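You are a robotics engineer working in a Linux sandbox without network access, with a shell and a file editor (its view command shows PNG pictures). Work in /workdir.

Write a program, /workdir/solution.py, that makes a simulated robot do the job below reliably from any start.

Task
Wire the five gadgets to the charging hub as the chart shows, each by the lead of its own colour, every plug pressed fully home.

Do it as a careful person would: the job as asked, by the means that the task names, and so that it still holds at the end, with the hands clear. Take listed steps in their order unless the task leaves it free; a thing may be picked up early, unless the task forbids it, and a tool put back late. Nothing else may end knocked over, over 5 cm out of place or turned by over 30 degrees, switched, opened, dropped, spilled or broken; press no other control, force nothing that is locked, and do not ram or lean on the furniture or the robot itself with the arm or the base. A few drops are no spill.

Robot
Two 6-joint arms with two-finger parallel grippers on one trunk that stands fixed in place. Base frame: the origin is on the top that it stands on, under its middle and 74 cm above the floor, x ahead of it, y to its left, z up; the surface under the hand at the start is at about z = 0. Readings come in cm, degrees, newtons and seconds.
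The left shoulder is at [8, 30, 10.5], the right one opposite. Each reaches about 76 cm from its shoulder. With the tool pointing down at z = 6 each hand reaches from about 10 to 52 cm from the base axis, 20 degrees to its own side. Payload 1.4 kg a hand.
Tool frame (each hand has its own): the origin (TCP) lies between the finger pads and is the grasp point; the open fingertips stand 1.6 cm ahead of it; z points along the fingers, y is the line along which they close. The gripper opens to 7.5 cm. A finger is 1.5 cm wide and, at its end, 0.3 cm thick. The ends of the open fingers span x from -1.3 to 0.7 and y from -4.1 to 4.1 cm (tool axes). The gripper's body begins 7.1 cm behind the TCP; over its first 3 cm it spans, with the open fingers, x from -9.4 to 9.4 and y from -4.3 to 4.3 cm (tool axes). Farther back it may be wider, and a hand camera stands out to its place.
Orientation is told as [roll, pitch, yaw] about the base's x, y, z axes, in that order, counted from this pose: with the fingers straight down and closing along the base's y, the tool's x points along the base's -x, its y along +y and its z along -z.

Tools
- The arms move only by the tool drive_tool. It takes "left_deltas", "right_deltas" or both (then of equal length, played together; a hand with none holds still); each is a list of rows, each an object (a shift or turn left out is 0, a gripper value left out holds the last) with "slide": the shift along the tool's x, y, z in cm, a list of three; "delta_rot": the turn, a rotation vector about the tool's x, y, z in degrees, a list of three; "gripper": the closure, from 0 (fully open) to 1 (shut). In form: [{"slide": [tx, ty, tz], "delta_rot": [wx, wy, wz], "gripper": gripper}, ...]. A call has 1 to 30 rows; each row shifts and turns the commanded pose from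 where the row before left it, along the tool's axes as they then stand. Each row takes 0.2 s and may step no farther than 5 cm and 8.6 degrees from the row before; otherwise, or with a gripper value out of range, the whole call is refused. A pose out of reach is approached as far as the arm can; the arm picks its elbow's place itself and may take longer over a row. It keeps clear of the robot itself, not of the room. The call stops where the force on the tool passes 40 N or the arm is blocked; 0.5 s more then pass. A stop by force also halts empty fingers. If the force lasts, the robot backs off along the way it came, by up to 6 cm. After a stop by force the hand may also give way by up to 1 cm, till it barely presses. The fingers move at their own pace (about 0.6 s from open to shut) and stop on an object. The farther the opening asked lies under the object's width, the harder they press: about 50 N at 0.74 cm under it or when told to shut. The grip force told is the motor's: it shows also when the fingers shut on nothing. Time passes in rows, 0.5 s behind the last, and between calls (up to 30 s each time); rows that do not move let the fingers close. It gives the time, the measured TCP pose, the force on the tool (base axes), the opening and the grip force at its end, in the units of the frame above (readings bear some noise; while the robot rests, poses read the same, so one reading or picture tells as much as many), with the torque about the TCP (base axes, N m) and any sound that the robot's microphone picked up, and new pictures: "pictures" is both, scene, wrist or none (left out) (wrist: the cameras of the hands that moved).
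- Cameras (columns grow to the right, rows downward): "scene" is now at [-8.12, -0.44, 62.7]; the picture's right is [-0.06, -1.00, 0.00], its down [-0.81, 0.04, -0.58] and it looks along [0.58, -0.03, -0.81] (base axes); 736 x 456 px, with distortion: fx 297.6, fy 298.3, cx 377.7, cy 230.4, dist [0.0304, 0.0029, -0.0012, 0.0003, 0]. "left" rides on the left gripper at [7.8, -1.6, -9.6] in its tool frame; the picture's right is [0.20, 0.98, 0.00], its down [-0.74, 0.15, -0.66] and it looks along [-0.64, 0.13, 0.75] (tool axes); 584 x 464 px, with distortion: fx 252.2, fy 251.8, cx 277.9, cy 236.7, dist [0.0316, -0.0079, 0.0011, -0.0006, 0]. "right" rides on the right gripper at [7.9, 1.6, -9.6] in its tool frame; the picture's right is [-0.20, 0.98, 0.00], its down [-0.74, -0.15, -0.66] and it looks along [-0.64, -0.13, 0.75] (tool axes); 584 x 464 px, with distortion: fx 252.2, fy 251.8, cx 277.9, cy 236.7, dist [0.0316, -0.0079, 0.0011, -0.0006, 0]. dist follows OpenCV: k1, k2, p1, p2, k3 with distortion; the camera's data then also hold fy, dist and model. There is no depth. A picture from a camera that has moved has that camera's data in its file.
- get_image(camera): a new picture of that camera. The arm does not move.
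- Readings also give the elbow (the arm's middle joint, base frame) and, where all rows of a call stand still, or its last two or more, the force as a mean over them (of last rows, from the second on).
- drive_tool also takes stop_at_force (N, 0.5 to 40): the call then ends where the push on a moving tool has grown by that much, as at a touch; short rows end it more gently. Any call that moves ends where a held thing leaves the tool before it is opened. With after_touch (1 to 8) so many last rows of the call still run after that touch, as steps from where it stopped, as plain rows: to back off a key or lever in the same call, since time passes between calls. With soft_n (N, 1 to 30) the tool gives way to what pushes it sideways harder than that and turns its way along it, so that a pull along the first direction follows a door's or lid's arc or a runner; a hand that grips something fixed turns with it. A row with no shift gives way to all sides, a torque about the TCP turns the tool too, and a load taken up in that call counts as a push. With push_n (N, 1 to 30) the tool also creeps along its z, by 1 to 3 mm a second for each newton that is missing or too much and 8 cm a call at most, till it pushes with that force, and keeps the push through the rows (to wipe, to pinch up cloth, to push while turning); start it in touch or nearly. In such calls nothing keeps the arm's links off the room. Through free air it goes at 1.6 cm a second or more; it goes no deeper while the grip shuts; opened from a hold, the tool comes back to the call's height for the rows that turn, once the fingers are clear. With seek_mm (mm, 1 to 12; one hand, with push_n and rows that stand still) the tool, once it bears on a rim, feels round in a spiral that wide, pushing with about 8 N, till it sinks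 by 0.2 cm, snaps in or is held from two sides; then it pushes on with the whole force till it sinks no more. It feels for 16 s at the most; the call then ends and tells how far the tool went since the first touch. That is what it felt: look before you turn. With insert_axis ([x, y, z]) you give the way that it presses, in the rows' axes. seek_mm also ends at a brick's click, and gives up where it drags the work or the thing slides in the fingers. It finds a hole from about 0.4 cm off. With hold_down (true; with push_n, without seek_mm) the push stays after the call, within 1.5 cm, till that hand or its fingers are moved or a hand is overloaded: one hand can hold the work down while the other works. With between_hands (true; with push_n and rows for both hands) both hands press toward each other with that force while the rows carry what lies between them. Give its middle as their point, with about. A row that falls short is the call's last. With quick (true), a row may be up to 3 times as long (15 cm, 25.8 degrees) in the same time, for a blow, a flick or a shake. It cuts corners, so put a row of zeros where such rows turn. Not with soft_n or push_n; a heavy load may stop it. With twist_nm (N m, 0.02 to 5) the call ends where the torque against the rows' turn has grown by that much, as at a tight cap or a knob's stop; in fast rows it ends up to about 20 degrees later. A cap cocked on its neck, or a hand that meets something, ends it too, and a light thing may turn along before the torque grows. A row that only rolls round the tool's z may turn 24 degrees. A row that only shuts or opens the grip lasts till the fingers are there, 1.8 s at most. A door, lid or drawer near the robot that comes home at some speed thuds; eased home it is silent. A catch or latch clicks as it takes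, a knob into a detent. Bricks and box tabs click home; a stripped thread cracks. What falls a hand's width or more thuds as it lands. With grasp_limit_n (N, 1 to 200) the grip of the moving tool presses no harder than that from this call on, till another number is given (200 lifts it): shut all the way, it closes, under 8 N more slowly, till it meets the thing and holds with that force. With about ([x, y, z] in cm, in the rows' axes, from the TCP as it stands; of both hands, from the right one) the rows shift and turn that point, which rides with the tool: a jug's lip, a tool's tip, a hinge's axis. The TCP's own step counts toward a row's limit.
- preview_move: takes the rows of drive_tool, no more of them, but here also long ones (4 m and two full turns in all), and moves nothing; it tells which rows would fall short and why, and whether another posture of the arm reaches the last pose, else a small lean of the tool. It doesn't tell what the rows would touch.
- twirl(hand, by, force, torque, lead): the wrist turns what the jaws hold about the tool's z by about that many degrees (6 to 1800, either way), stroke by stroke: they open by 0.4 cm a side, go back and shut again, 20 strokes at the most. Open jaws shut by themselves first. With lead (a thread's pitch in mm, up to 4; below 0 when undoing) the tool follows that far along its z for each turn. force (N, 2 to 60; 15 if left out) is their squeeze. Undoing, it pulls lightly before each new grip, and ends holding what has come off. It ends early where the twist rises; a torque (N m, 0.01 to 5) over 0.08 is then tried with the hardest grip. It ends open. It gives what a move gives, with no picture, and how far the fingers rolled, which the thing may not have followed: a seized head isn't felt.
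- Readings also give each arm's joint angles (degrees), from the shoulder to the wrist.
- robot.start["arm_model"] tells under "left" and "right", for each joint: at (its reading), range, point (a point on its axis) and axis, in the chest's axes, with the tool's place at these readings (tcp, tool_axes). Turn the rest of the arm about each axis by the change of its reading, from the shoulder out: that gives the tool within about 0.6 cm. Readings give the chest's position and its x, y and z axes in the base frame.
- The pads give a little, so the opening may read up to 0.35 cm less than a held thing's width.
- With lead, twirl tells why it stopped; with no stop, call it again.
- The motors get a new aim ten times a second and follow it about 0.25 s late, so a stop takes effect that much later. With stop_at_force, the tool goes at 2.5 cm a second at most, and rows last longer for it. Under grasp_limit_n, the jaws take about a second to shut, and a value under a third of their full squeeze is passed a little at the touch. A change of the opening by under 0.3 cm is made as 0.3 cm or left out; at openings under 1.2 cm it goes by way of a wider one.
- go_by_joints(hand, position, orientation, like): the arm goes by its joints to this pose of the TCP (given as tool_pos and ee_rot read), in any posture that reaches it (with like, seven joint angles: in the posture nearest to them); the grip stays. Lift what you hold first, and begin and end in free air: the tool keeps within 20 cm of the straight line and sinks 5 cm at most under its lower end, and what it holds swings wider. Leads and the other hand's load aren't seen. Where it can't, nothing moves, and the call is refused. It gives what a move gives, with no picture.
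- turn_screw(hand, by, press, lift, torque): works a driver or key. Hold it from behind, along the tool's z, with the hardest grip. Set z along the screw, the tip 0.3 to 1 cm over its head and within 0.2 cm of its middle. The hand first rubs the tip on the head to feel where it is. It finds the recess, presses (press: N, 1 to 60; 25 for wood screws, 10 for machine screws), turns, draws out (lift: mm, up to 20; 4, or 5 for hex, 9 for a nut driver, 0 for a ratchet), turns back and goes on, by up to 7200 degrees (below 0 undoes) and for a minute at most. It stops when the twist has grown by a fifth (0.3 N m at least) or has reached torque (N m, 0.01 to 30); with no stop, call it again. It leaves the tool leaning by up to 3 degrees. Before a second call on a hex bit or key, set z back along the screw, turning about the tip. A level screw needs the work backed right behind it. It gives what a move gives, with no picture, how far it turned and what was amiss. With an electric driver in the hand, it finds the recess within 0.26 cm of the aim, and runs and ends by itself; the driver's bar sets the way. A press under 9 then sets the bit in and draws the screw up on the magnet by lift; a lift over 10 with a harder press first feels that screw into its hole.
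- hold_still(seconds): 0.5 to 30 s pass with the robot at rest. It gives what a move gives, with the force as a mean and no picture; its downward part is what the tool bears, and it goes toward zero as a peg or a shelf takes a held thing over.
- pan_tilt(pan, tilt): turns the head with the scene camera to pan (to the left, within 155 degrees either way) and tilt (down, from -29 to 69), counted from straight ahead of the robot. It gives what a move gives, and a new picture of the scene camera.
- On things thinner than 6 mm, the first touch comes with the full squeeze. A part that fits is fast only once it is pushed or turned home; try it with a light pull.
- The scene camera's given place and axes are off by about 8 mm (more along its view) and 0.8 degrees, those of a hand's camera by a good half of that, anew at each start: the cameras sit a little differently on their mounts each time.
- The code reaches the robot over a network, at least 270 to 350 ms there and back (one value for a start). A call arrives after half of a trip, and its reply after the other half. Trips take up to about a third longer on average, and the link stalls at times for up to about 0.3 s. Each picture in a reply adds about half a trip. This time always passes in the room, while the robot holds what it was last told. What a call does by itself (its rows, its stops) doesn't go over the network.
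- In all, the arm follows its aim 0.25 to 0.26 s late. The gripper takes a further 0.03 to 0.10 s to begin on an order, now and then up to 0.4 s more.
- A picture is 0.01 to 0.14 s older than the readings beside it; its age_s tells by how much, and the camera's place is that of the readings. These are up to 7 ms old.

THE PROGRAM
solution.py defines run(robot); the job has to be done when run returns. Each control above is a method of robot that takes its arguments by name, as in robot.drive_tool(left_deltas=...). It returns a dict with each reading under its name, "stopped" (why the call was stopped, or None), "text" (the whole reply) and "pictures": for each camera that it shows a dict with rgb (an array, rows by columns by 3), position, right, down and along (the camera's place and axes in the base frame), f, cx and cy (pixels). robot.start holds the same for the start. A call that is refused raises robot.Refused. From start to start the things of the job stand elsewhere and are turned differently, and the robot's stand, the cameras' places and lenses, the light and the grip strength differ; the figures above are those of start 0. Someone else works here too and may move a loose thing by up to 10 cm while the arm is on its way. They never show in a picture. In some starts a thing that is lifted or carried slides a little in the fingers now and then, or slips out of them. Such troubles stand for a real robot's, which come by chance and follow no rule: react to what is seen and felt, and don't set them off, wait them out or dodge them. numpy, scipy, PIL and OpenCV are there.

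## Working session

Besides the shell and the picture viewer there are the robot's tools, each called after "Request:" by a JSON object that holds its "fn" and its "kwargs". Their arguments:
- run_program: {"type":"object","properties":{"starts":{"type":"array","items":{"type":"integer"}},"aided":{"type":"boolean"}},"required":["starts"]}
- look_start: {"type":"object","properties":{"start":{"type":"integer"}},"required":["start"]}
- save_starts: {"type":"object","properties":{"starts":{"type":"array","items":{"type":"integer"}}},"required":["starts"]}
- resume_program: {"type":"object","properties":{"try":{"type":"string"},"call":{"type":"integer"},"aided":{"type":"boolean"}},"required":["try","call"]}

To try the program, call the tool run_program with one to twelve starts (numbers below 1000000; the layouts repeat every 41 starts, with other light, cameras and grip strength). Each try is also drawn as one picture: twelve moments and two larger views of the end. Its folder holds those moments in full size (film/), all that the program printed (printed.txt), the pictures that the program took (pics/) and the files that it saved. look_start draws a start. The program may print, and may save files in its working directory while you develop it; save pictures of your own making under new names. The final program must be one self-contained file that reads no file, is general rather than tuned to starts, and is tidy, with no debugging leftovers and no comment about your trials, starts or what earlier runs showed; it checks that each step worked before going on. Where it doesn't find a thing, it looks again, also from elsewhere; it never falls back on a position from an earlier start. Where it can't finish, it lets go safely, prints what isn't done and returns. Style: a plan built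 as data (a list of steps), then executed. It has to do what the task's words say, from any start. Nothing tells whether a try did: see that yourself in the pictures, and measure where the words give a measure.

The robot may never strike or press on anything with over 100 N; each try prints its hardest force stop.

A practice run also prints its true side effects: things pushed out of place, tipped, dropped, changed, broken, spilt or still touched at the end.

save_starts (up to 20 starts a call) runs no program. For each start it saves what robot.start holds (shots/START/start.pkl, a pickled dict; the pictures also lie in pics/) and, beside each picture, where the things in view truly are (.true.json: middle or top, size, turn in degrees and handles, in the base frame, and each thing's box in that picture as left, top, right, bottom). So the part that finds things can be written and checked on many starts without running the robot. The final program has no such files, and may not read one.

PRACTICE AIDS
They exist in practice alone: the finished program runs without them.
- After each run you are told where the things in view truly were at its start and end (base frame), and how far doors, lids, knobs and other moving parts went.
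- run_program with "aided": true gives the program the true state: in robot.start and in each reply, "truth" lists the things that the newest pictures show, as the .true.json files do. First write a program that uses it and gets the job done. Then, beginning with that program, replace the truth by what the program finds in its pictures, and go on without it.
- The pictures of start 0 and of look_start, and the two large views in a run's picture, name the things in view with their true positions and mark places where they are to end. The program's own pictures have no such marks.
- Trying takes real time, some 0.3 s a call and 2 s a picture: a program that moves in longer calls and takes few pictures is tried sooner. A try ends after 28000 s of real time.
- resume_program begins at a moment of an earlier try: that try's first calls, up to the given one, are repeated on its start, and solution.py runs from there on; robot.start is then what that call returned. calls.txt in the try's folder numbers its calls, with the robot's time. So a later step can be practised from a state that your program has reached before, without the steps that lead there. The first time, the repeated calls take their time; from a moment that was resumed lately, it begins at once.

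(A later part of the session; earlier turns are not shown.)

```bash
cd /workdir && cat parts/p5*.py parts/p6*.py
```

```text
# ---------------------------------------------------------------- moving the arms

PARKED = np.array([0, -55, 60, -5, 0, 0.0])  # folded back, out of the head camera's way
READY = np.array([0, -20, 85, 70, 0, 0.0])
# Between the two the wrist passes over the arm's base, where it cannot stay: one long row leaps that place.
FOLDING = np.vstack([np.linspace(READY, [0, -37.7, 72, 28.7, 0, 0], 12), np.linspace([0, -43.9, 72, 34.9, 0, 0], PARKED, 11)])
OPENING = 7.5
FRICTION = np.array([0.42, 0.6, 0.7, 0.62, 0.55, 0.52])  # the lead that a joint needs to move at all
LINK_RADII = (4.0, 4.8, 3.6, 4.0)
# The hand as balls (x, y, z, radius) in the tool's axes; a finger's y counts outward from its pad.
FINGER = np.array([(0.7, 0.1, 1.6, 0), (-1.3, 0.1, 1.6, 0), (-2.2, 0.4, -0.5, 0), (-3.6, 0.6, -2.6, 0), (-6, 0.8, -4.8, 0),
                   (0.7, 0, -1.5, 0), (0.7, 1.6, -1.7, 0), (0.7, 3.2, -5, 0), (-3, 3, -6, 0)])
PALM = np.array([(x, y, z, 0) for x in (-9.4, -6, -2.7, 0.6) for y in (-4.3, -1.5, 1.5, 4.3) for z in (-7.1, -10)]
                + [(-4.4, 0, -12, 3.3), (-4.4, 0, -15.5, 3.3), (3.5, 0, -12, 1.2)])
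BALL = np.array([v / np.linalg.norm(v) for v in itertools.product((-1, 0, 1), repeat=3) if any(v)])
TRUNK = (0, 0, 0, 4.5, 4.5, 70)
ARM_BASES = [(x, 30 * side, 0, *size) for side in (1, -1) for x, *size in ((7, 6, 6, 15.5), (6, 5.3, 11.5, 6))]


@dataclass(frozen=True)
class Room:
    """What a moving arm has to keep clear of."""
    boxes: tuple  # (x, y, heading, half depth, half width, height), standing on the table
    wall: float
    floor: float = 0.0
    load: tuple = ()  # balls in the tool's axes for what the hand holds

    def gaps(self, balls, boxes):
        boxes = np.array(boxes, float)
        offset = balls[:, None, :2] - boxes[:, :2]
        cosine, sine = np.cos(np.radians(boxes[:, 2])), np.sin(np.radians(boxes[:, 2]))
        beyond = np.stack([abs(offset[..., 0] * cosine + offset[..., 1] * sine) - boxes[:, 3],
                           abs(offset[..., 1] * cosine - offset[..., 0] * sine) - boxes[:, 4],
                           balls[:, None, 2] - boxes[:, 5]])
        return np.linalg.norm(np.maximum(beyond, 0), axis=0) + np.minimum(beyond.max(0), 0) - balls[:, 3:]

    def clearance(self, arm, q, opening):
        corners, axes = arm.model.links(q)
        hand = np.vstack([(FINGER + [0, opening / 2, 0, 0]) * [1, side, 1, 1] for side in (1, -1)]
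                         + [PALM, [*arm.model.mount[0], 1.8], *self.load])
        hand[:, :3] = corners[-1] + (hand[:, :3] + TCP_FROM_WRIST) @ axes.T
        links = np.vstack([np.c_[np.linspace(a, b, count), np.full(count, radius)]
                           for a, b, radius, count in zip(corners, corners[1:], LINK_RADII, (6, 2, 7, 3))])
        balls = np.vstack([hand, links[3:]])
        own_arm = np.linalg.norm(hand[:, None, :3] - links[:5, :3], axis=2) - hand[:, 3:] - links[:5, 3]
        body = min(self.gaps(balls, [TRUNK]).min(), self.gaps(hand, ARM_BASES).min(), own_arm.min()) - arm.shyness
        return min(self.gaps(balls, self.boxes).min(), body,
                   (self.wall - balls[:, 1] - balls[:, 3]).min(), (balls[:, 2] - balls[:, 3]).min() - self.floor)


def box_round(body, pose, grow=0.0):
    return (*pose, body.depth / 2 + grow, body.width / 2 + grow, body.height + grow)


def joint_line(start, goal, step=3.0):
    count = int(abs(goal - start).max() / step) + 1
    return [start + (goal - start) * k / count for k in range(1, count + 1)]


class Arm:
    """One arm.  Its soft joints trail the command, so it is told a learned lead beyond each goal."""

    def __init__(self, station, hand):
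        self.station, self.hand = station, hand
        self.model = ArmModel(hand, station.reply)
        self.told = self.q
        self.lead = {1: FRICTION.copy(), -1: -FRICTION}
        self.parked = False
        self.shyness = 0.0  # a further gap to the robot's body, which grows whenever the robot balks at a move
        self.rest_height = 0.0  # the height of the TCP at which what it holds stands on the table

    @property
    def q(self):
        return read_joints(self.station.reply, self.hand)

    @property
    def pose(self):
        return self.model.tool(self.q)

    @property
    def opening(self):
        return self.station.reply[self.hand + "_width"]

    @property
    def force(self):
        return np.array(self.station.reply[self.hand + "_wrist_force"])

    @property
    def middle_lead(self):
        return (self.lead[1] + self.lead[-1]) / 2

    def solids(self, q, opening):
        """Convex solids that cover the arm in a picture."""
        corners, axes = self.model.links(q)
        tcp = corners[-1] + axes @ TCP_FROM_WRIST
        hand = [(FINGER[:, :3] + [0, opening / 2, 0]) * [1, side, 1] for side in (1, -1)] + [block(-9.4, 0.9, 9.4, -10, -5.6)]
        return [tcp + part @ axes.T for part in hand] + [
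            np.vstack([a + radius * BALL, b + radius * BALL])
            for a, b, radius in zip([corners[0] * [1, 1, 0], *corners], [*corners, tcp - 13 * axes[:, 2]], (6, *LINK_RADII, 4))]

    def row(self, start, goal):
        """The row that leads from one joint command to another, and its size in cm."""
        (position, axes), (new_position, new_axes) = forward(self.hand, start), forward(self.hand, goal)
        slide, twist = axes.T @ (new_position - position), turn_vector(axes.T @ new_axes)
        return {"slide": slide.tolist(), "delta_rot": twist.tolist()}, max(np.linalg.norm(slide), np.linalg.norm(twist) / 1.72)

    def rows_through(self, commands, step):
        """Rows of at most this step (or, for 0, one a command) through these joint commands, and the command after each."""
        fine = [self.told]
        for command in commands:
            single = not step and self.row(fine[-1], command)[1] < 4.95
            fine += [command] if single else joint_line(fine[-1], command, 0.3 * min(step, 3) or 2.5)
        rows, last = [], fine[0]
        for q, ahead in zip(fine[1:], [*fine[2:], None]):
            if ahead is None or self.row(last, ahead)[1] > step:
                rows.append((self.row(last, q)[0], q))
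                last = q
        return rows

    def drive(self, commands, step=4.5, opening=None, still=0, look=False):
        """Plays joint commands."""
        rows = self.rows_through(commands, step)
        rows += [({}, rows[-1][1] if rows else self.told)] * max(still + look, not rows)
        if opening is not None:
            rows[0] = {**rows[0][0], "gripper": float(np.clip(1 - opening / OPENING, 0, 1))}, rows[0][1]
        while rows:
            batch, rows = rows[:30], rows[30:]
            reply = self.station.call("drive_tool", **{self.hand + "_deltas": [row for row, _ in batch]},
                                      pictures="wrist" if look and not rows else "none")
            self.told = batch[-1][1]
            note(self.hand[0], len(batch), np.round(self.pose[0], 2), np.round(self.told - self.q, 1), self.force, self.opening)  #DEV
            if reply["stopped"] or "as far as the arm can" in reply["text"]:
                for arm in self.station.arms:
                    arm.told = arm.q
                self.shyness += 0.8 * ("meet the robot's body" in reply["text"] and self.shyness < 2)
                raise Trouble(f"the {self.hand} arm stopped: {reply['stopped'] or 'it fell short'}")

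    def grip(self, opening):
        self.drive([], opening=opening)
        self.rest_height = self.pose[0][2]

    def look(self):
        """What the hand's camera shows now, and the pixels that the hand itself hides."""
        pictures = self.station.reply.get("pictures") or {}
        if self.hand not in pictures:
            pictures = self.station.robot.get_image(camera=self.hand)["pictures"]
        view = View(pictures[self.hand], self.model.camera(self.q))
        return view, covered(view, self.solids(self.q, self.opening)[:3], 3)

    def follow(self, path, push=None, **options):
        """Goes along a path of joint readings, with the lead that each joint's way of moving needs.

        The push is a force that the tool is to exert meanwhile, and the point of the tool where it acts.
        """
        commands, last, way = [], self.q, np.zeros(6)
        for q in path:
            way = np.where(abs(q - last) > 0.06, np.sign(q - last), way)
            last = np.where(abs(q - last) > 0.06, q, last)
            commands.append(q + self.lead[1] * (1 + way) / 2 + self.lead[-1] * (1 - way) / 2
                            + (self.model.lead_for_force(q, *push) if push else 0))
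        self.drive(commands, **options)
        if not push:
            surprise = np.clip(path[-1] - self.q, -0.6, 0.6)
            for sign in (1, -1):
                self.lead[sign] = np.clip(self.lead[sign] + surprise * np.where(way == sign, 0.7, 0.3), -2.5, 2.5)

    def exerted(self, direction, point):
        """The force along a direction that the joints' lag behind their command stands for."""
        unit = self.model.lead_for_force(self.q, direction, point)
        return (self.told - self.q - self.middle_lead) @ unit / (unit @ unit)

    def straight(self, goal, start=None, step=1.0):
        """The joint path of a straight move to a pose, or None if it leaves the arm's reach."""
        start = start or self.pose
        twist = turn_vector(start[1].T @ goal[1])
        count = int(max(np.linalg.norm(goal[0] - start[0]), np.linalg.norm(twist) / 3) / step) + 1
        path = [self.model.joints(start[0] + (goal[0] - start[0]) * k / count, start[1] @ turn(twist * k / count))
                for k in range(1, count + 1)]
        return None if any(q is None for q in path) else path

    def move(self, position, axes=None, **options):
        path = self.straight((position, self.pose[1] if axes is None else axes))
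        if path is None:
            raise Trouble(f"the {self.hand} arm cannot reach that far")
        self.follow(path, **options)

    def settle(self, position, axes, within=0.08, **options):
        """Moves to a pose and corrects what the friction leaves."""
        for _ in range(3):
            self.move(position, axes, **options)
            if np.linalg.norm(self.pose[0] - position) < within:
                break

    def is_clear(self, path, room, margin, opening=None):
        opening = self.opening if opening is None else opening
        return path is not None and all(room.clearance(self, q, opening) > margin for q in path[::-1])

    def route(self, start, goal, room, opening):
        """A joint path that keeps clear of the room: direct, by way of raised poses, or by a detour."""
        margin = min(1.5, *(room.clearance(self, q, opening) - 0.2 for q in (start, goal)))

        def raised(q):
            position, axes = self.model.tool(q)
            lifts = [self.model.joints(position + rise * UP, axes) for rise in (14, 8, 4)]
            return [[]] + [[lift] for lift in lifts if lift is not None][:1] + [[np.r_[q[0], READY[1:]]]]

        chance = np.random.default_rng(0)
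        detours = ([chance.uniform([-70, -35, 60, 30, -30, -60], [70, 20, 120, 80, 30, 60])] for _ in range(60))
        for stops in itertools.chain((a + b for a in raised(start) for b in raised(goal)), detours):
            stops = [start, *stops, goal]
            path = [q for a, b in zip(stops, stops[1:]) for q in joint_line(a, b)]
            if self.is_clear(path, room, margin, opening):
                return path
        raise Trouble(f"the {self.hand} arm has no free way")

    def level_route(self, start, goal, room, opening, rises):
        """A path of straight moves that keeps what the hand holds level and low, or None."""
        ends = [self.model.joints(*pose) for pose in (start, goal)]
        if any(q is None for q in ends):
            return None
        margin = min(0.6, *(room.clearance(self, q, opening) - 0.15 for q in ends))
        asides = [np.array([x, y, 0.0]) for x, y in ((0, 0), (-4, 0), (-9, 0), (-15, 0), (7, 0), (0, 7), (0, -7))]
        ways = [[start, (start[0] + a + rise * UP, start[1]), (goal[0] + b + rise * UP, goal[1]), goal]
                for rise in rises for a in asides for b in asides[:4]]
        for stops in sorted(ways, key=lambda way: sum(np.linalg.norm(b[0] - a[0]) for a, b in zip(way, way[1:]))):
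            legs = [self.straight(b, a) for a, b in zip(stops, stops[1:])]
            if all(self.is_clear(leg, room, margin, opening) for leg in legs):
                return sum(legs, [])
        return None

    def reaches(self, poses, room, margin, opening):
        joints = [self.model.joints(*pose) for pose in poses]
        return all(q is not None for q in joints) and self.is_clear(joints, room, margin, opening)

    def travel(self, goal, room, opening=None, **options):
        """Goes to these joint readings through free air."""
        self.station.other(self).park(room)
        if self.parked:
            self.parked = False
            try:
                self.drive(FOLDING[-2::-1], step=0)
            except Trouble:
                self.get_ready()
        self.follow(self.route(self.q, goal, room, max(self.opening, opening or 0)), opening=opening, **options)

    def let_go(self, room):
        position, axes = self.pose
        if self.station.reply[self.hand + "_gripper_force"] > 5:
            with contextlib.suppress(Trouble):
                self.move(position * [1, 1, 0] + self.rest_height * UP, axes, step=1.0)
        self.grip(min(self.opening + 1.6, OPENING))
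        position, axes = self.pose
        margin = min(0, room.clearance(self, self.q, self.opening)) - 0.1
        for shift in (7 * UP, -9 * axes[:, 2], 2 * UP - 6 * along(0)):
            path = self.straight((position + shift, axes))
            if self.is_clear(path, room, margin):
                with contextlib.suppress(Trouble):
                    return self.follow(path, step=2.0)

    def get_ready(self):
        """Goes from nearby to READY in a way that leaves the command exactly known."""
        position, axes = forward(self.hand, READY)
        orientation = Rotation.from_matrix(axes @ DOWN).as_euler("xyz", degrees=True)
        self.station.call("go_by_joints", hand=self.hand, position=position.tolist(), orientation=orientation.tolist())
        self.told = READY

    def fold(self):
        for _ in range(3):
            self.get_ready()
            with contextlib.suppress(Trouble):
                self.drive(FOLDING[1:], step=0)
                self.parked = True
                return
        raise Trouble(f"the {self.hand} arm does not fold")

    def park(self, room):
        if not self.parked:
            self.drive(self.route(self.q, READY, room, self.opening))
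            self.fold()

# ---------------------------------------------------------------- the robot and what it knows

# Calibration poses: (swing from the hub's bearing, reach, height, heading against the swing, tilt).
TOUR = [(0, 26, 27, 0, 30), (-25, 32, 23, 35, 28), (0, 38, 23, 0, 22), (20, 33, 23, -35, 28), (10, 26, 20, -15, 35),
        (18, 24, 11, -45, 38), (0, 23, 9, 0, 42), (0, 23, 14, 0, 12), (-22, 24, 11, 45, 38), (-12, 28, 21, -15, 35),
        (8, 30, 31, 15, 48)]


class Station:
    def __init__(self, robot):
        self.robot, self.reply = robot, robot.start
        self.arms = [Arm(self, hand) for hand in SIDE]
        self.head = HeadModel()
        self.snaps, self.pops = 0, 0  # how often a plug was heard to go home and to come loose
        self.hub, self.wall, self.ports = None, None, None
        self.gadgets = {}  # colour -> pose
        self.measured = set()  # the gadgets whose pose was read off their lettering
        self.plugged = []  # (colour, end), where the end is "hub" or "gadget"
        self.identified = []  # (colour, end, place) of plugs that the fingers have told apart
        self.loose = {}  # colour -> end -> pose of the plugs that lie on the table
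        self.scene = None

    def call(self, name, **arguments):
        try:
            self.reply = getattr(self.robot, name)(**arguments)
        except self.robot.Refused as refusal:
            raise Trouble(f"the robot refused {name}: {refusal}") from refusal
        heard = " ".join(re.findall(r"heard: (.*)", self.reply["text"]))
        self.snaps, self.pops = self.snaps + heard.count("snap"), self.pops + heard.count("pop")
        return self.reply

    def other(self, arm):
        return self.arms[arm is self.arms[0]]

    def room(self, without=(), grow=0.0, **options):
        """The obstacles as they stand now, but for the gadgets of these colours."""
        rail = rail_x(self.hub)
        boxes = [box_round(HUB, self.hub, grow),
                 (rail + 0.5, self.hub[1], 0, 0.5 + grow, 50, RAIL_HEIGHT + grow),
                 (rail + 29, self.hub[1], 0, 5, 150, 100)]
        boxes += [(rail + front + 10, self.hub[1] - 4, 0, 10 + grow, 23 + grow, top) for front, top in ((4, 14), (9, 24), (14, 42))]
        boxes += [box_round(GADGETS[colour], pose, grow) for colour, pose in self.gadgets.items() if colour not in without]
        return Room(tuple(boxes), self.wall - grow, **options)

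    def head_view(self, pan, tilt):
        picture = self.call("pan_tilt", pan=float(pan), tilt=float(tilt))["pictures"]["scene"]
        return View(picture, self.head.camera(picture))

    def pan_to_hub(self):
        return bearing([self.hub[0] - 4, self.hub[1] - 4])

    def fold_arms(self):
        """Lifts both hands straight out from between the things and parks them."""
        for arm in self.arms:
            arm.drive([arm.q + [0, -20, 5, 0, 0, 0], READY])
            arm.fold()

    def find_hub(self):
        for pan in (self.reply["head pan, tilt"][0], 15, 45, -15):
            view = self.head_view(pan, 55)
            shares = colour_shares(view, view.on_level(view.lens[:2, 2], 0)[0], 30)
            self.hub = find_body(view, evidence(shares, "dark"), HUB, (35, 60), (-25, 65))
            if self.hub is not None:
                self.wall = find_wall(view, shares, self.hub)
                return
        raise Trouble("the hub is nowhere to be seen")

    def read_chart(self):
        for swing, tilt in ((0, 30), (-12, 22), (12, 35)):
            view = self.head_view(self.pan_to_hub() + swing, tilt)
            self.ports = read_chart(view, colour_shares(view, self.hub, 30), self.hub)
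            if self.ports:
                return
        raise Trouble("the chart cannot be read")

    def look_round(self, swing=0, tilt=55):
        """A head view, the pixels that the robot hides in it, and its colours."""
        view = self.head_view(self.pan_to_hub() + swing, tilt)
        robot = [drum(4.5, 0, 25), *(solid for arm in self.arms for solid in arm.solids(arm.q, arm.opening))]
        return view, covered(view, robot, 1), colour_shares(view, self.hub - [15, 0, 0], 25)

    def survey(self):
        """Parks the arms and finds the gadgets with the head camera."""
        for arm in self.arms:
            arm.park(self.room())
        snap(self)  #DEV
        for swing, tilt in ((0, 55), (-20, 48), (20, 48)):
            self.scene = view, hidden, shares = self.look_round(swing, tilt)
            found = {colour: find_gadget(view, shares, colour, self.hub) for colour in GADGETS}
            if all(pose is not None for pose in found.values()):
                break
        self.gadgets.update({colour: pose for colour, pose in found.items() if pose is not None})
        if len(self.gadgets) < len(GADGETS):
            raise Trouble("a gadget is nowhere to be seen")
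        self.measured = set()
        for colour, pose in self.gadgets.items():
            nearer = [placed(solid, place) for other, place in self.gadgets.items() if place[0] < pose[0] - 4
                      for solid in GADGETS[other].solids]
            pose, fit = locate(view, hidden | covered(view, nearer), GADGETS[colour], pose)
            note("  gadget", colour, pose, round(fit, 2), self.gadgets[colour] - pose)  #DEV
            if fit > 0.45:
                self.gadgets[colour] = pose
                self.measured.add(colour)

    def calibrate(self):
        """Shows each hand's camera the scene from many postures and fits the arms' errors to the pictures."""
        self.survey()
        room = self.room(grow=2.5, floor=2.5)
        pictures = [self.head_view(self.pan_to_hub() + swing, tilt).picture for swing, tilt in ((-20, 57), (0, 35), (15, 55))]
        shots = [(self.head, picture, picture) for picture in pictures]
        for arm in self.arms:
            toward = np.clip(bearing(self.hub - arm_base(arm.hand)), -48, 48)
            for swing, reach, height, heading, tilt in TOUR:
                place = arm_base(arm.hand) * [1, 1, 0] + reach * along(toward + swing)
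                goals = [arm.model.joints(place + (height + rise) * UP, aim(toward + swing + heading, tilt))
                         for rise in (0, 5, 10)]
                goals = [q for q in goals if q is not None and room.clearance(arm, q, OPENING) > 1.5]
                if goals:
                    arm.travel(goals[0], room, look=True)
                    shots.append((arm.model, arm.q, arm.look()[0].picture))
            arm.park(room)
        agreeing = calibrate(shots)
        note("calibrated", agreeing, *(m.errors for m in (self.head, *(a.model for a in self.arms))))  #DEV
        for arm in self.arms:
            if sum(count > 40 for count, shot in zip(agreeing, shots) if shot[0] is arm.model) < 5:
                raise Trouble(f"too few pictures of the {arm.hand} hand agree")
        views = [View(picture, model.camera(at)) for model, at, picture in shots]
        looks = [(view, np.zeros(view.rgb.shape[:2], bool)) for view in views if view.position[2] > 22]
        shift, fit = face_shift(looks, HUB_TOP, self.hub, 6, 4)
        note("hub", self.hub + shift, shift, fit)  #DEV
        if fit < 0.25:
            raise Trouble("the hub's lettering cannot be made out")
        self.hub, self.wall = self.hub + shift, self.wall + shift[1]

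    def let_go(self):
        """Sets down whatever a hand holds and lifts the hand clear."""
        for arm in self.arms:
            if not arm.parked and self.hub is not None:
                with contextlib.suppress(Trouble):
                    arm.let_go(self.room(floor=-5))

    def socket(self, colour, end):
        """The body that takes this end of a lead, its pose, and the socket's place."""
        if end == "hub":
            body, pose, offset = HUB, self.hub, PORT_OFFSETS[self.ports[colour]]
        else:
            body, pose, offset = GADGETS[colour], self.gadgets[colour], 0
        return body, pose, placed(np.array([-body.depth / 2, offset, SOCKET_HEIGHT]), pose)
```

```bash
cd /workdir && cat parts/p7*.py parts/p9*.py
```

```text
# ---------------------------------------------------------------- standing the gadgets against the rail

# From the hub outward on either side: each gadget, and how far from the hub's middle it may stand.
ROWS = {1: (("blue", 20.0), ("red", 30.5)), -1: (("white", 21.0), ("yellow", 30.5), ("green", 40.5))}
# How each is taken: the height of the TCP, the thickness between the fingers, and whether from above.
HOLDS = {"red": (6.4, 6.0, True), "blue": (13.3, 0.7, True), "white": (8.9, 6.5, True),
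         "yellow": (7.4, 6.2, False), "green": (7.4, 6.6, False)}
FARTHEST_SOCKET = 73.0  # to the side
LIFT = 1.8
PUSH_TILT = 45
FINGER_FRONT = np.array([-1.3, 0, 1.6])
FINGER_HEEL = np.array([0.7, 0, 1.6])


def face_middle(body, pose):
    return placed(np.array([-body.depth / 2, 0, 0]), pose)


def squared_y(body, pose):
    """Where a gadget comes to stand when a push on its face has turned it square."""
    return 0.7 * face_middle(body, pose)[1] + 0.3 * pose[1]


def slots(station):
    """A place at the rail for each gadget: within reach of its lead and of an arm, and as near as can be to where it stands."""
    places = {}
    for side, row in ROWS.items():
        edge = HUB.width / 2 + HUB_TAB
        too_far = max(side * station.hub[1] + row[-1][1] - FARTHEST_SOCKET, 0)
        for colour, farthest in row:
            body = GADGETS[colour]
            out = side * (squared_y(body, station.gadgets[colour]) - station.hub[1])
            out = max(min(out, farthest - too_far), edge + 0.7 + body.width / 2)
            places[colour] = np.array([rail_x(station.hub) - body.depth / 2, station.hub[1] + side * out, 0])
            edge = out + body.width / 2
    return places


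def stands_at(pose, slot, leeway=1.0):
    return (abs(pose - slot) < leeway * np.array([0.5, 0.8, 2.5])).all()


def outline_points(body, pose, heights=(0, 5.8)):
    corners = body_hull(body, pose)[[0, 2, 6, 4]]
    return np.vstack([np.linspace(a, b, 5, endpoint=False) + z * UP
                      for a, b in zip(corners, np.roll(corners, -1, 0)) for z in heights])


def room_for(station, colour, pose):
    """The gap that a gadget would have to the other gadgets and the hub at this pose."""
    points = outline_points(GADGETS[colour], pose)
    room = station.room(without=[colour])
    return room.gaps(np.c_[points, np.zeros(len(points))], room.boxes[:1] + room.boxes[2:]).min()


def tool_at(pose, hold, rise=0.0):
    """The tool's pose for a hold, which is given in the frame of a thing at this pose."""
    return placed(hold[0], pose) + rise * UP, rz(pose[2]) @ hold[1]


def drawn_back(pose, by):
    return pose[0] - by * pose[1][:, 2], pose[1]


def gadget_holds(colour):
    height, _, from_above = HOLDS[colour]
    if from_above:
        return [(height * UP - 0.015 * tilt * along(heading), aim(heading, tilt))
                for tilt in (0, 15, 30, 42) for heading in (90, -90)]
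    return [(height * UP - along(heading), aim(heading, 65))
            for heading in (0, 15, -15, 30, -30, 45, -45, 60, -60, 75, -75, 90, -90)]


def way_out(arm, pose, room, opening):
    """The nearest pose, back from a grip and maybe with the wrist eased, at which the open hand is clear of the room."""
    for by, ease in itertools.product((5, 7, 9, 11), (0, 10, 20)):
        place, axes = drawn_back(pose, by)
        clear = place, turn(-ease * along(bearing(place - arm_base(arm.hand)) + 90)) @ axes
        if arm.reaches([clear], room, 0.8, opening):
            return clear
    return None


def plan_carry(station, colour, goal):
    """An arm, a hold, the poses to begin and end at and the path with which a gadget can be carried to a goal, or None."""
    pose, body, thickness = station.gadgets[colour], GADGETS[colour], HOLDS[colour][1]
    room, opening = station.room(without=[colour]), min(OPENING, thickness + 3)
    for hold, arm in itertools.product(gadget_holds(colour), station.arms):
        if not arm.reaches([drawn_back(tool_at(place, hold), by) for place in (pose, goal) for by in (0, 3)], room, 0.3, opening):
            continue
        ends = [way_out(arm, tool_at(place, hold), replace(room, boxes=(*room.boxes, box_round(body, place))), opening)
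                for place in (pose, goal)]
        if all(ends):
            points = (outline_points(body, (0, 0, 0), (0, 5.8, min(body.height, 12))) - hold[0]) @ hold[1]
            loaded = replace(room, load=tuple(np.c_[points, np.zeros(len(points))]))
            path = arm.level_route(tool_at(pose, hold, LIFT), tool_at(goal, hold, LIFT), loaded, thickness, (0, RAIL_HEIGHT))
            if path:
                return arm, hold, *ends, path
    return None


def check_gadget(arm, colour, pose, from_above=False):
    """Makes sure with the hand's camera that a gadget still stands there; gives its place as seen."""
    view, hidden = arm.look()
    values = evidence(colour_shares(view, pose, 20), colour) * ~hidden
    outline, solids = Outline(view, values), GADGETS[colour].solids
    if from_above and colour == "white":  # in the shade, a white side takes on the table's colour
        solids = [np.maximum(solid, [-np.inf, -np.inf, solid[:, 2].max() - 0.5]) for solid in solids]
    seen = (covered(view, [placed(solid, pose) for solid in solids]) & ~hidden).sum() + 1
    place, share = best_fit(lambda p: sum(outline.total(placed(solid, (*p, pose[2]))) for solid in solids) / seen
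                            - 0.05 * distance(p, pose) ** 2, pose[:2], (0.7, 0.7))
    note("check_gadget", colour, place - pose[:2], round(share, 2), seen)  #DEV
    if seen > 500 and (share < 0.25 or distance(place, pose) > 1.8):
        raise Trouble(f"the {GADGETS[colour].name} is no longer where it was")
    return np.array([*place, pose[2]])


def carry_gadget(station, colour, goal, arm, hold, before, after, path):
    pose, thickness = station.gadgets[colour], HOLDS[colour][1]
    opening = min(OPENING, thickness + 3)
    taken = tool_at(pose, hold)
    arm.travel(arm.model.joints(*before), station.room(), opening=opening, look=True)
    seen = check_gadget(arm, colour, pose, HOLDS[colour][2])
    if colour not in station.measured:
        across = taken[1][:, 1]
        taken = taken[0] + across * ((seen - pose) @ across), taken[1]
    arm.settle(*drawn_back(taken, 3), within=0.15, step=1.5)
    arm.move(*taken, step=1.0)
    arm.grip(0)
    note("gadget width", arm.opening, arm.pose[0] - taken[0])  #DEV
    if abs(arm.opening - thickness) > 0.6:
        raise Trouble(f"the {GADGETS[colour].name} was missed")
    middle = (5 * UP - hold[0]) @ hold[1]
    weight = 3.0
    for _ in range(3):
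        arm.move(taken[0] + LIFT * UP, taken[1], push=(weight * UP, middle), step=1.0)
        weight = np.clip(arm.exerted(UP, middle), 0, 14)
        note("weight", weight, arm.pose[0] - taken[0])  #DEV
    arm.follow(path, push=(weight * UP, middle), step=1.5)
    if arm.opening < thickness - 0.6:
        raise Trouble(f"the {GADGETS[colour].name} has slipped")
    put = tool_at(goal, hold)
    arm.move(*put, push=(0 * UP, middle), step=0.6)
    arm.grip(opening)
    station.gadgets[colour] = goal
    arm.move(*drawn_back(put, 3), step=1.5)
    arm.move(*after, step=2.0)


def pushing_pose(x, y, rise=0.0):
    """The tool's pose with the front of its fingertips at this place."""
    axes = aim(0, PUSH_TILT)
    return np.array([x, y, 2.7 + rise]) - axes @ FINGER_FRONT, axes


def plan_push(station, colour, slot):
    """An arm that can push a gadget straight back into its slot, and the place to begin at, or None."""
    pose, body = station.gadgets[colour], GADGETS[colour]
    if abs(squared_y(body, pose) - slot[1]) > 0.4 or abs(pose[2]) > 18 or pose[0] > slot[0] + 1:
        return None
    if min(room_for(station, colour, place) for place in np.linspace(pose, slot, 6)) < -0.3:
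        return None
    start = np.array([body_hull(body, pose)[:, 0].min() - 2, face_middle(body, pose)[1]])
    poses = [pushing_pose(*start - [1, 0], 5), *(pushing_pose(*place) for place in np.linspace(start, face_middle(body, slot)[:2], 4))]
    for arm in sorted(station.arms, key=lambda arm: distance(arm_base(arm.hand), slot)):
        if arm.reaches(poses, station.room(without=[colour]), 0.1, 4.5):
            return arm, start
    return None


def push_gadget(station, colour, slot, arm, start):
    """Pushes a gadget with two fingertips till its back lies flat against the rail."""
    body = GADGETS[colour]
    x, y, _ = face_middle(body, slot)
    arm.travel(arm.model.joints(*pushing_pose(*start - [1, 0], 5)), station.room(), opening=min(body.width - 2.8, 6.5), look=True)
    check_gadget(arm, colour, station.gadgets[colour])
    arm.move(*pushing_pose(*start))
    arm.move(*pushing_pose(x, y), push=(0 * UP, FINGER_FRONT), step=0.7)
    arm.move(*pushing_pose(x, y), push=(9 * along(0), FINGER_FRONT), step=0.5, still=1)
    note("pushed", arm.pose[0] - pushing_pose(x, y)[0], arm.exerted(along(0), FINGER_FRONT))  #DEV
    station.gadgets[colour] = slot
    arm.follow(arm.straight(pushing_pose(x - 4, y, 1)) + [arm.model.joints(*pushing_pose(x - 5, y, 4))])


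def astray(station, places):
    return [colour for colour, place in places.items()
            if (colour, "gadget") not in station.plugged and not stands_at(station.gadgets[colour], place)]


def move_one_gadget(station, places):
    """Does the simplest move that brings a gadget nearer to its slot.  Gives False if there is none."""
    waiting = astray(station, places)
    for colour in waiting:
        plan = plan_push(station, colour, places[colour])
        if plan:
            note("PUSH", colour, station.gadgets[colour], places[colour], plan[0].hand)  #DEV
            push_gadget(station, colour, places[colour], *plan)
            return True
    goals = [(colour, places[colour] - [gap, 0, 0]) for gap in (1.0, 4.0) for colour in waiting]
    goals += [(colour, places[colour] - [gap, 0, 0]) for gap in (11.0, 15.0) for colour in waiting]
    for colour, goal in goals:
        pose = station.gadgets[colour]
        if room_for(station, colour, goal) > 0.2 and (abs(pose[1] - goal[1]) > 0.7 or abs(pose[2]) > 18 or pose[0] > goal[0] + 5):
            plan = plan_carry(station, colour, goal)
            if plan:
                note("CARRY", colour, pose, goal, plan[0].hand, plan[1][0], plan[1][1][:, 2], len(plan[2]))  #DEV
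                carry_gadget(station, colour, goal, *plan)
                return True
    return False


def stand_gadgets(station):
    """Stands every gadget square against the rail, so that the rail takes the push of its plug."""
    for _ in range(4):
        station.survey()
        places = slots(station)
        note("slots", places)  #DEV
        if not astray(station, places):
            return
        for _ in range(12):
            if not move_one_gadget(station, places):
                break
    raise Trouble("the gadgets do not stand against the rail")


# ---------------------------------------------------------------- the plan

@dataclass(frozen=True)
class Step:
    title: str
    action: object
    arguments: tuple = ()


PREPARATION = [Step("fold the arms out of the way", Station.fold_arms),
               Step("find the hub", Station.find_hub),
               Step("read the chart", Station.read_chart),
               Step("calibrate the arms", Station.calibrate),
               Step("find the gadgets and the leads", survey_plugs)]
ROUNDS = 3
TRIES = 2


def wiring_plan(station):
    """The steps that are still to do.  Leads whose plugs lie free come first, and of those the ones nearest to the sockets.

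    Each lead is a springy hairpin.  Taking the plug on the sockets' side first opens it; the other would flip it over.
    """
    def rank(colour):
        poses = station.loose[colour].values()
        return (sum(crowding(station, colour, pose) > CROWDED for pose in poses) + 2 - len(poses),
                -max((pose[0] for pose in poses), default=0))

    plan = []
    for colour in sorted(GADGETS, key=rank):
        poses = station.loose[colour]
        for end in sorted(ENDS, key=lambda end: -poses[end][0] if len(poses) == 2 else end == "hub"):
            if (colour, end) not in station.plugged:
                target = f"port {station.ports[colour]}" if end == "hub" else f"the {GADGETS[colour].name}"
                plan.append(Step(f"plug the {colour} lead into {target}", connect, (colour, end)))
    return plan


def works(station, step):
    """Runs a step.  After trouble the hands let go and it is tried again."""
    for _ in range(TRIES):
        try:
            note("STEP", step.title)  #DEV
            step.action(station, *step.arguments)
            return True
        except Trouble as trouble:
            print(f"Could not {step.title}: {trouble}.")
            note("TROUBLE", trouble)  #DEV
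            station.let_go()
    return False


def wire(station):
    """Plans and runs the wiring, and anew for what is left.  Gives the steps that stay undone."""
    closing = [Step("check that every plug is home", check_plugs), Step("take the hands clear", survey_plugs)]
    for _ in range(ROUNDS):
        plan = [Step("stand the gadgets against the rail", stand_gadgets), *wiring_plan(station), *closing]
        failed = [step for step in plan if not works(station, step)]
        undone = wiring_plan(station) + [step for step in failed if step in closing]
        if not undone:
            break
    return undone


def run(robot):
    station = Station(robot)
    if all(works(station, step) for step in PREPARATION):
        undone = [step.title for step in wire(station)]
    else:
        undone = ["wire the gadgets"]
    print("Not done: " + "; ".join(undone) if undone else "All five gadgets are wired to the hub.")
```

```bash
cd /workdir && sed -n 1,290p parts/p8*.py
```

```text
# ---------------------------------------------------------------- plugging in

ENDS = ("hub", "gadget")
PLUG_TILT = 42
HOVER = 6.5
CARRY = 3.5
STAND_OFF = 6.5
LOOK_RISE = 5.5  # from this far above its socket, the face shows below the fingers
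BY_HANDLE = 1.35  # how far behind the front of its handle a plug is taken
FIRM_TILT = 55  # a flatter hand presses harder for the same load on the wrist
FEEL = 2.5
CROWDED = 0.35
WRIST_LAG = 27.0  # the robot takes an arm for blocked when a joint lags much more than this
SEARCH = ((0, 0), (0, 0), (0, -0.3), (0, 0.3), (0.3, 0), (-0.3, 0), (0, -0.6), (0, 0.6), (0, 0))


def other_end(end):
    return ENDS[end == ENDS[0]]


def plug_shape(colour, end):
    return PLUGS["wide" if end == "hub" else GADGETS[colour].socket]


def plug_hold(heading=0, tilt=PLUG_TILT, lean=0, back=BY_HANDLE):
    """The tool's pose in a lying plug's frame, with the fingertips on the table on either side of it."""
    axes = rx(lean) @ aim(heading, tilt)
    return -back * along(0) - 0.75 * along(heading) + 0.012 * abs(lean) * UP - axes @ FINGER_HEEL, axes


def plugs_in(station):
    return [station.socket(*plug)[2] + block(-4.0, 0, 2.0, -0.7, 0.7) for plug in station.plugged]


def fixed_solids(station, colour=None):
    """The hub, the gadgets and the plugs that are in.  Feet before which a plug of this colour shows are left out."""
    things = [("white", HUB, station.hub), *((name, GADGETS[name], pose) for name, pose in station.gadgets.items())]
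    return [np.maximum(body_hull(body, pose), [-np.inf, -np.inf, 1.6 if colour and name in unlike(colour) else 0])
            for name, body, pose in things] + plugs_in(station)


def free_plugs(station, colour, scene):
    """The poses of a lead's loose plugs in a head view, by their ends."""
    view, hidden, shares = scene
    ends = [end for end in ENDS if (colour, end) not in station.plugged]
    if not ends:
        return {}
    found = find_plugs(view, shares, colour, plug_shape(colour, ends[-1]), hidden | covered(view, fixed_solids(station, colour), 1),
                       (0, rail_x(station.hub)), (station.hub[1] - 52, station.wall), 0.2, 5)
    note("  plugs", colour, [(s.pose.round(1).tolist(), round(float(s.quality), 2), round(float(s.breadth), 2)) for s in found])  #DEV
    found = [sighting for sighting in found if sighting.quality > 0.35][:len(ends)]
    found.sort(key=lambda sighting: -sighting.breadth)
    if len(found) < len(ends):
        ends = ends[::-1] if found and found[0].breadth < 1.5 else ends
    for known_colour, known_end, place in station.identified:
        for sighting, end in zip(found, ends):
            if known_colour == colour and distance(sighting.pose, place) < 1.5 and end != known_end:
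                ends = ends[::-1]
                break
    return {end: sighting.pose for end, sighting in zip(ends, found)}


def unlike(colour):
    """The colours that cannot be taken for this one: the rim of a blue thing on wood looks white."""
    return set(TINTS) - ({"blue", "white"} if colour in ("blue", "white") else {colour})


def clutter(station, colour, poses):
    """How much of other things, or of the robot, shows round a plug of this colour at each of these poses."""
    view, hidden, shares = station.scene
    things = np.max([hidden.astype(np.float32), *(shares[name + " cord"] for name in TINTS if name != colour)], 0)
    beside = np.array([(x, y, 0.3) for x in np.arange(-3.6, 1, 0.6) for y in np.arange(-1.8, 1.9, 0.6)])
    return ramp(view.sample(np.array([placed(beside, pose) for pose in poses]), things, outside=1).max(-1), 0.3, 0.7)


def crowding(station, colour, pose, back=BY_HANDLE, breadth=2.0):
    """How much lies where the fingers would come down to take a plug or a cord this far behind a pose."""
    view, _, shares = station.scene
    things = covered(view, fixed_solids(station), 1)

    def most(colours, ys):
        grid = plane_grid(placed(np.array([-back, 0, 0.3]), pose), along(pose[2]), along(pose[2] + 90),
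                          np.linspace(-1.0, 0.8, 7), np.r_[ys, -ys])
        return np.sort(view.sample(grid, np.max([shares[name] for name in colours], 0) * ~things), None)[-2]

    return max(0.6 * most([name + " cord" for name in unlike(colour)], np.linspace(0, breadth / 2 + 0.7, 6)),
               most(TINTS, breadth / 2 + np.array([0.65, 0.85])))


def trace_lead(station, colour, start):
    """Follows a lead through the head view from a pose on it for as long as it shows.  Gives a pose for every cm."""
    view, hidden, shares = station.scene
    cord = shares[colour + " cord"] * ~(hidden | covered(view, fixed_solids(station, colour), 1))
    turns = np.array([kink + bend * np.arange(14) / 4 for kink in range(-24, 25, 6) for bend in range(-18, 19, 6)])
    arcs = np.cumsum([[along(angle) / 4 for angle in row] for row in turns], 1) + 0.2 * UP
    trace = [start]
    while len(trace) < 1.4 * GADGETS[colour].lead:
        scores = view.sample(placed(arcs, trace[-1]), cord).mean(1) - 0.002 * abs(turns).mean(1)
        best = scores.argmax()
        if scores[best] < 0.35:
            break
        trace.append(np.r_[placed(arcs[best, 3], trace[-1])[:2], trace[-1][2] + turns[best, 4]])
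    return np.array(trace)


def lead_from(station, colour, end):
    """The course of a lead from one of its plugs, lying or plugged in."""
    if (colour, end) not in station.plugged:
        pose = station.loose[colour][end]
        return trace_lead(station, colour, pose - 3.2 * along(pose[2]) + [0, 0, 180])
    _, pose, socket = station.socket(colour, end)
    view = station.scene[0]
    rear = view.on_level(view.project(socket - 3.6 * along(pose[2])), 0.2)[0]
    return trace_lead(station, colour, np.r_[rear[:2], pose[2] + 180])


def facing(socket, heading, held, gap, across=0.0, rise=0.0):
    """The tool's pose that holds the front of a plug's handle this far before a socket."""
    axes = rz(heading) @ held[1].T
    return socket + rz(heading) @ [-gap, across, rise] - axes @ held[0], axes


def held_as_planned(shape, tilt=PLUG_TILT):
    place, axes = plug_hold(0, tilt)
    return (shape.height / 2 * UP - place) @ axes, axes.T


def viewpoint(socket, heading, held):
    """A pose before a socket with the plug's nose down, so that the hand's camera sees it against the table."""
    return facing(socket, heading, (held[0], held[1] @ ry(-18)), STAND_OFF, 0, 0.5)


def can_take(arm, pose, hold, room, slack=0):
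    return arm.reaches([tool_at(pose + [0, 0, twist], hold, rise) for twist in {-slack, slack} for rise in (0, HOVER)],
                       room, 0.2, 3.0)


def arms_for_socket(station, colour, end):
    _, pose, socket = station.socket(colour, end)
    held = held_as_planned(plug_shape(colour, end))
    poses = [facing(socket, pose[2], held, gap, 0, rise) for gap, rise in ((0.5, 0), (STAND_OFF, 0), (STAND_OFF, LOOK_RISE))]
    return [arm for arm in sorted(station.arms, key=lambda arm: distance(arm_base(arm.hand), socket))
            if arm.reaches(poses + [viewpoint(socket, pose[2], held)], station.room(), -0.3, 2.0)]


def look_closely(station, arm, colour, shape, pose):
    """Checks with the hand's camera that a plug still lies there, and gives its pose more exactly."""
    view, hidden = arm.look()
    middle = placed(np.array([-BY_HANDLE, 0, 0]), pose)
    shares = colour_shares(view, middle, 14)
    found = find_plugs(view, shares, colour, shape, hidden | covered(view, fixed_solids(station, colour)),
                       (middle[0] - 4.5, middle[0] + 4.5), (middle[1] - 4.5, middle[1] + 4.5), 0.1, 3)
    note("close look", pose, [(np.round(s.pose - pose, 2).tolist(), round(float(s.quality), 2), round(float(s.breadth), 2)) for s in found])  #DEV
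    for sighting in found:
        if sighting.quality > 0.3 and distance(sighting.middle, middle) < 1.5 and abs(wrap(sighting.pose[2] - pose[2])) < 25:
            # The hand's slanting view is sure across its line of sight; along it, the head's steep one is better.
            sight_line = along(bearing(middle - view.position))
            return sighting.pose - 0.75 * np.clip((sighting.pose - pose) @ sight_line, -0.8, 0.8) * sight_line
    handle = covered(view, [placed(plug_solids(shape)[0], pose)]) & ~hidden
    note("  colour there", handle.sum(), shares[colour][handle].mean() if handle.any() else None)  #DEV
    if handle.sum() > 50 and shares[colour][handle].mean() < 0.2:
        raise Trouble(f"the {colour} plug is no longer where it was")
    return pose


def pinch(arm, pose, hold, width):
    """Sets the fingertips on the table on either side of something so wide and shuts them."""
    arm.settle(*tool_at(pose, hold, 1.6), within=0.12, step=2.0)
    arm.move(*tool_at(pose, hold, -0.25), push=(0 * UP, FINGER_HEEL), step=0.7)
    if abs(hold[1][2, 1]) > 0.05:  # a leaning hand stands on one finger and has to sink as it closes
        arm.move(*tool_at(pose, hold, -0.6), push=(0 * UP, FINGER_HEEL), opening=width + 0.4, still=3)
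    note("down", arm.pose[0] - tool_at(pose, hold)[0], arm.force)  #DEV
    arm.grip(0)
    note("width", arm.opening, width)  #DEV


def take_plug(station, arm, colour, end, pose, hold):
    """Looks at a lying plug from close by and grips it."""
    shape = plug_shape(colour, end)
    arm.travel(arm.model.joints(*tool_at(pose, hold, HOVER)), station.room(), opening=shape.width + 1.5, look=True)
    pinch(arm, look_closely(station, arm, colour, shape, pose), hold, shape.width)
    if arm.opening < 0.6:
        raise Trouble(f"the fingers missed the {colour} plug")


def holds_flat(station, arm, colour, end, pose):
    """Whether the fingers have closed on the two edges of this plug's handle.  They also tell the two ends apart."""
    other = other_end(end)
    misfit = {name: abs(arm.opening + 0.1 - plug_shape(colour, name).width) for name in ENDS}
    if misfit[other] < 0.12 and (colour, other) not in station.plugged:
        station.identified.append((colour, other, pose))
        raise Trouble(f"this is the {colour} plug for the {other}")
    return misfit[end] < 0.2


def grips(station, pose, back, leans):
    """The arms and holds with which a plug or a cord can be taken, the handiest first."""
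    room = station.room(floor=-5)
    for lean, tilt, heading, arm in itertools.product(leans, (PLUG_TILT, 20, 0), (0, 180), station.arms):
        hold = plug_hold(heading, tilt, lean, back)
        if can_take(arm, pose, hold, room, 3):
            yield arm, hold


def relay_goals(station, colour, end, pose):
    """Poses on the way to its socket at which a plug may be laid down, the best first."""
    socket, other = station.socket(colour, end)[2], other_end(end)
    goals = np.array(list(itertools.product(np.arange(station.hub[0] - 12, 11, -3), pose[1] + np.arange(-36, 37, 3),
                                            np.arange(-75, 76, 15))))
    cost = (0.6 * np.hypot(*(goals - pose).T[:2]) + 0.6 * np.hypot(*(goals - socket).T[:2]) + 0.08 * abs(goals[:, 2])
            + 0.04 * abs(wrap(goals[:, 2] - pose[2])) + 30 * clutter(station, colour, goals))
    if (colour, other) in station.plugged:
        cost += 3 * np.maximum(np.hypot(*(goals - station.socket(colour, other)[2]).T[:2]) - 0.75 * GADGETS[colour].lead, 0)
    elif other in station.loose[colour]:
        cost += 4 * np.maximum(6 - np.hypot(*(goals - station.loose[colour][other]).T[:2]), 0)
    return goals[np.argsort(cost)]


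def plan_relay(station, colour, end, pose, holds):
    """A way to lay a plug where an arm that reaches its socket can take it from behind, or None."""
    room, takers = station.room(floor=-5), arms_for_socket(station, colour, end)
    for goal in relay_goals(station, colour, end, pose)[:1500] if holds else ():
        sprung = goal + [0, 0, 0.3 * wrap(pose[2] - goal[2])]  # the springy lead turns its plug part of the way back
        behind = goal - 5 * along(goal[2])
        if any(can_take(arm, sprung, plug_hold(), room, 18) for arm in takers):
            for arm, hold in holds:
                if can_take(arm, goal, hold, room) and can_take(arm, behind, hold, room):
                    if arm.level_route(tool_at(pose, hold, CARRY), tool_at(behind, hold, 2), room, 2.0, (0,)):
                        return arm, hold, behind, goal
    return None


def carry_plug(station, arm, goal):
    position, axes = arm.pose
    lifted = position + max(CARRY + 1.7 - position[2], 0) * UP, axes
    path = arm.level_route(lifted, goal, station.room(), arm.opening, (0, 4))
    if path is None:
        raise Trouble(f"the {arm.hand} arm has no low way for the plug")
    arm.follow((arm.straight(lifted) or []) + path, step=2.5, look=True)


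def lay_down(station, colour, end, arm, hold, behind, goal):
    """Carries a gripped plug to its goal, coming from behind so that the lead lies straight."""
    carry_plug(station, arm, tool_at(behind, hold, 2))
    arm.move(*tool_at(goal, hold, 1.2), step=1.5)
    arm.move(*tool_at(goal, hold, 0.1), step=1.0)
    arm.grip(plug_shape(colour, end).width + 1.5)
    arm.move(*tool_at(goal, hold, HOVER), step=2.0)


def relay(station, colour, end, pose, leans):
    """Lays a plug down anew, clear of other things and pointing toward the sockets.  Gives False if no arm can."""
    plan = plan_relay(station, colour, end, pose, list(itertools.islice(grips(station, pose, BY_HANDLE, leans), 8)))
    if plan:
        note("RELAY", colour, end, pose, plan[3], plan[0].hand, plan[1][0], plan[1][1][:, 2])  #DEV
        take_plug(station, plan[0], colour, end, pose, plan[1])
        lay_down(station, colour, end, *plan)
    return bool(plan)


def pulls(station, colour, end, pose, spot):
    """Shifts of a spot on the cord that would bring the plug at this pose into the open, the best first."""
    shifts = np.array([length * along(heading) for length in (6, 10, 14) for heading in range(0, 360, 20)])
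    if (colour, other_end(end)) in station.plugged:
        anchor = station.socket(colour, other_end(end))[2]
        slack = max(0.8 * GADGETS[colour].lead - distance(spot, pose), distance(spot, anchor))
        shifts = shifts[np.hypot(*(spot + shifts - anchor).T[:2]) < slack]
    places = pose + shifts
    cost = (np.maximum(abs(places[:, 0] - station.hub[0] + 18) - 4, 0) + 0.25 * abs(places[:, 1] - station.socket(colour, end)[2][1])
            + 1.5 * np.maximum(shifts @ along(spot[2]) + 3, 0) + 10 * clutter(station, colour, places))
    return shifts[np.argsort(cost)][:8]


def tug(station, colour, end):
    """Draws a plug that cannot be seen or gripped into the open by its cord.  Gives False if no arm can."""
    other, room = other_end(end), station.room(floor=-5)
    if end in station.loose[colour]:
        cord, pose = lead_from(station, colour, end) + [0, 0, 180], station.loose[colour][end]
    elif other in station.loose[colour] or (colour, other) in station.plugged:
        cord = lead_from(station, colour, other)[:5:-1]
        pose = cord[0] + 6 * along(cord[0][2]) if len(cord) else None
    else:
        return False
    for spot in (spot for spot in cord[2:22] if crowding(station, colour, spot, 0, 0.6) < CROWDED):
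        holds = list(grips(station, spot, 0, (0,)))[::-1]
        for shift, (arm, hold) in itertools.product(pulls(station, colour, end, pose, spot) if holds else (), holds):
            path = arm.straight(tool_at(spot + shift, hold, 1.2), tool_at(spot, hold, 1.2))
            if arm.is_clear(path, room, 0.2, 1.0) and can_take(arm, spot + shift, hold, room):
```

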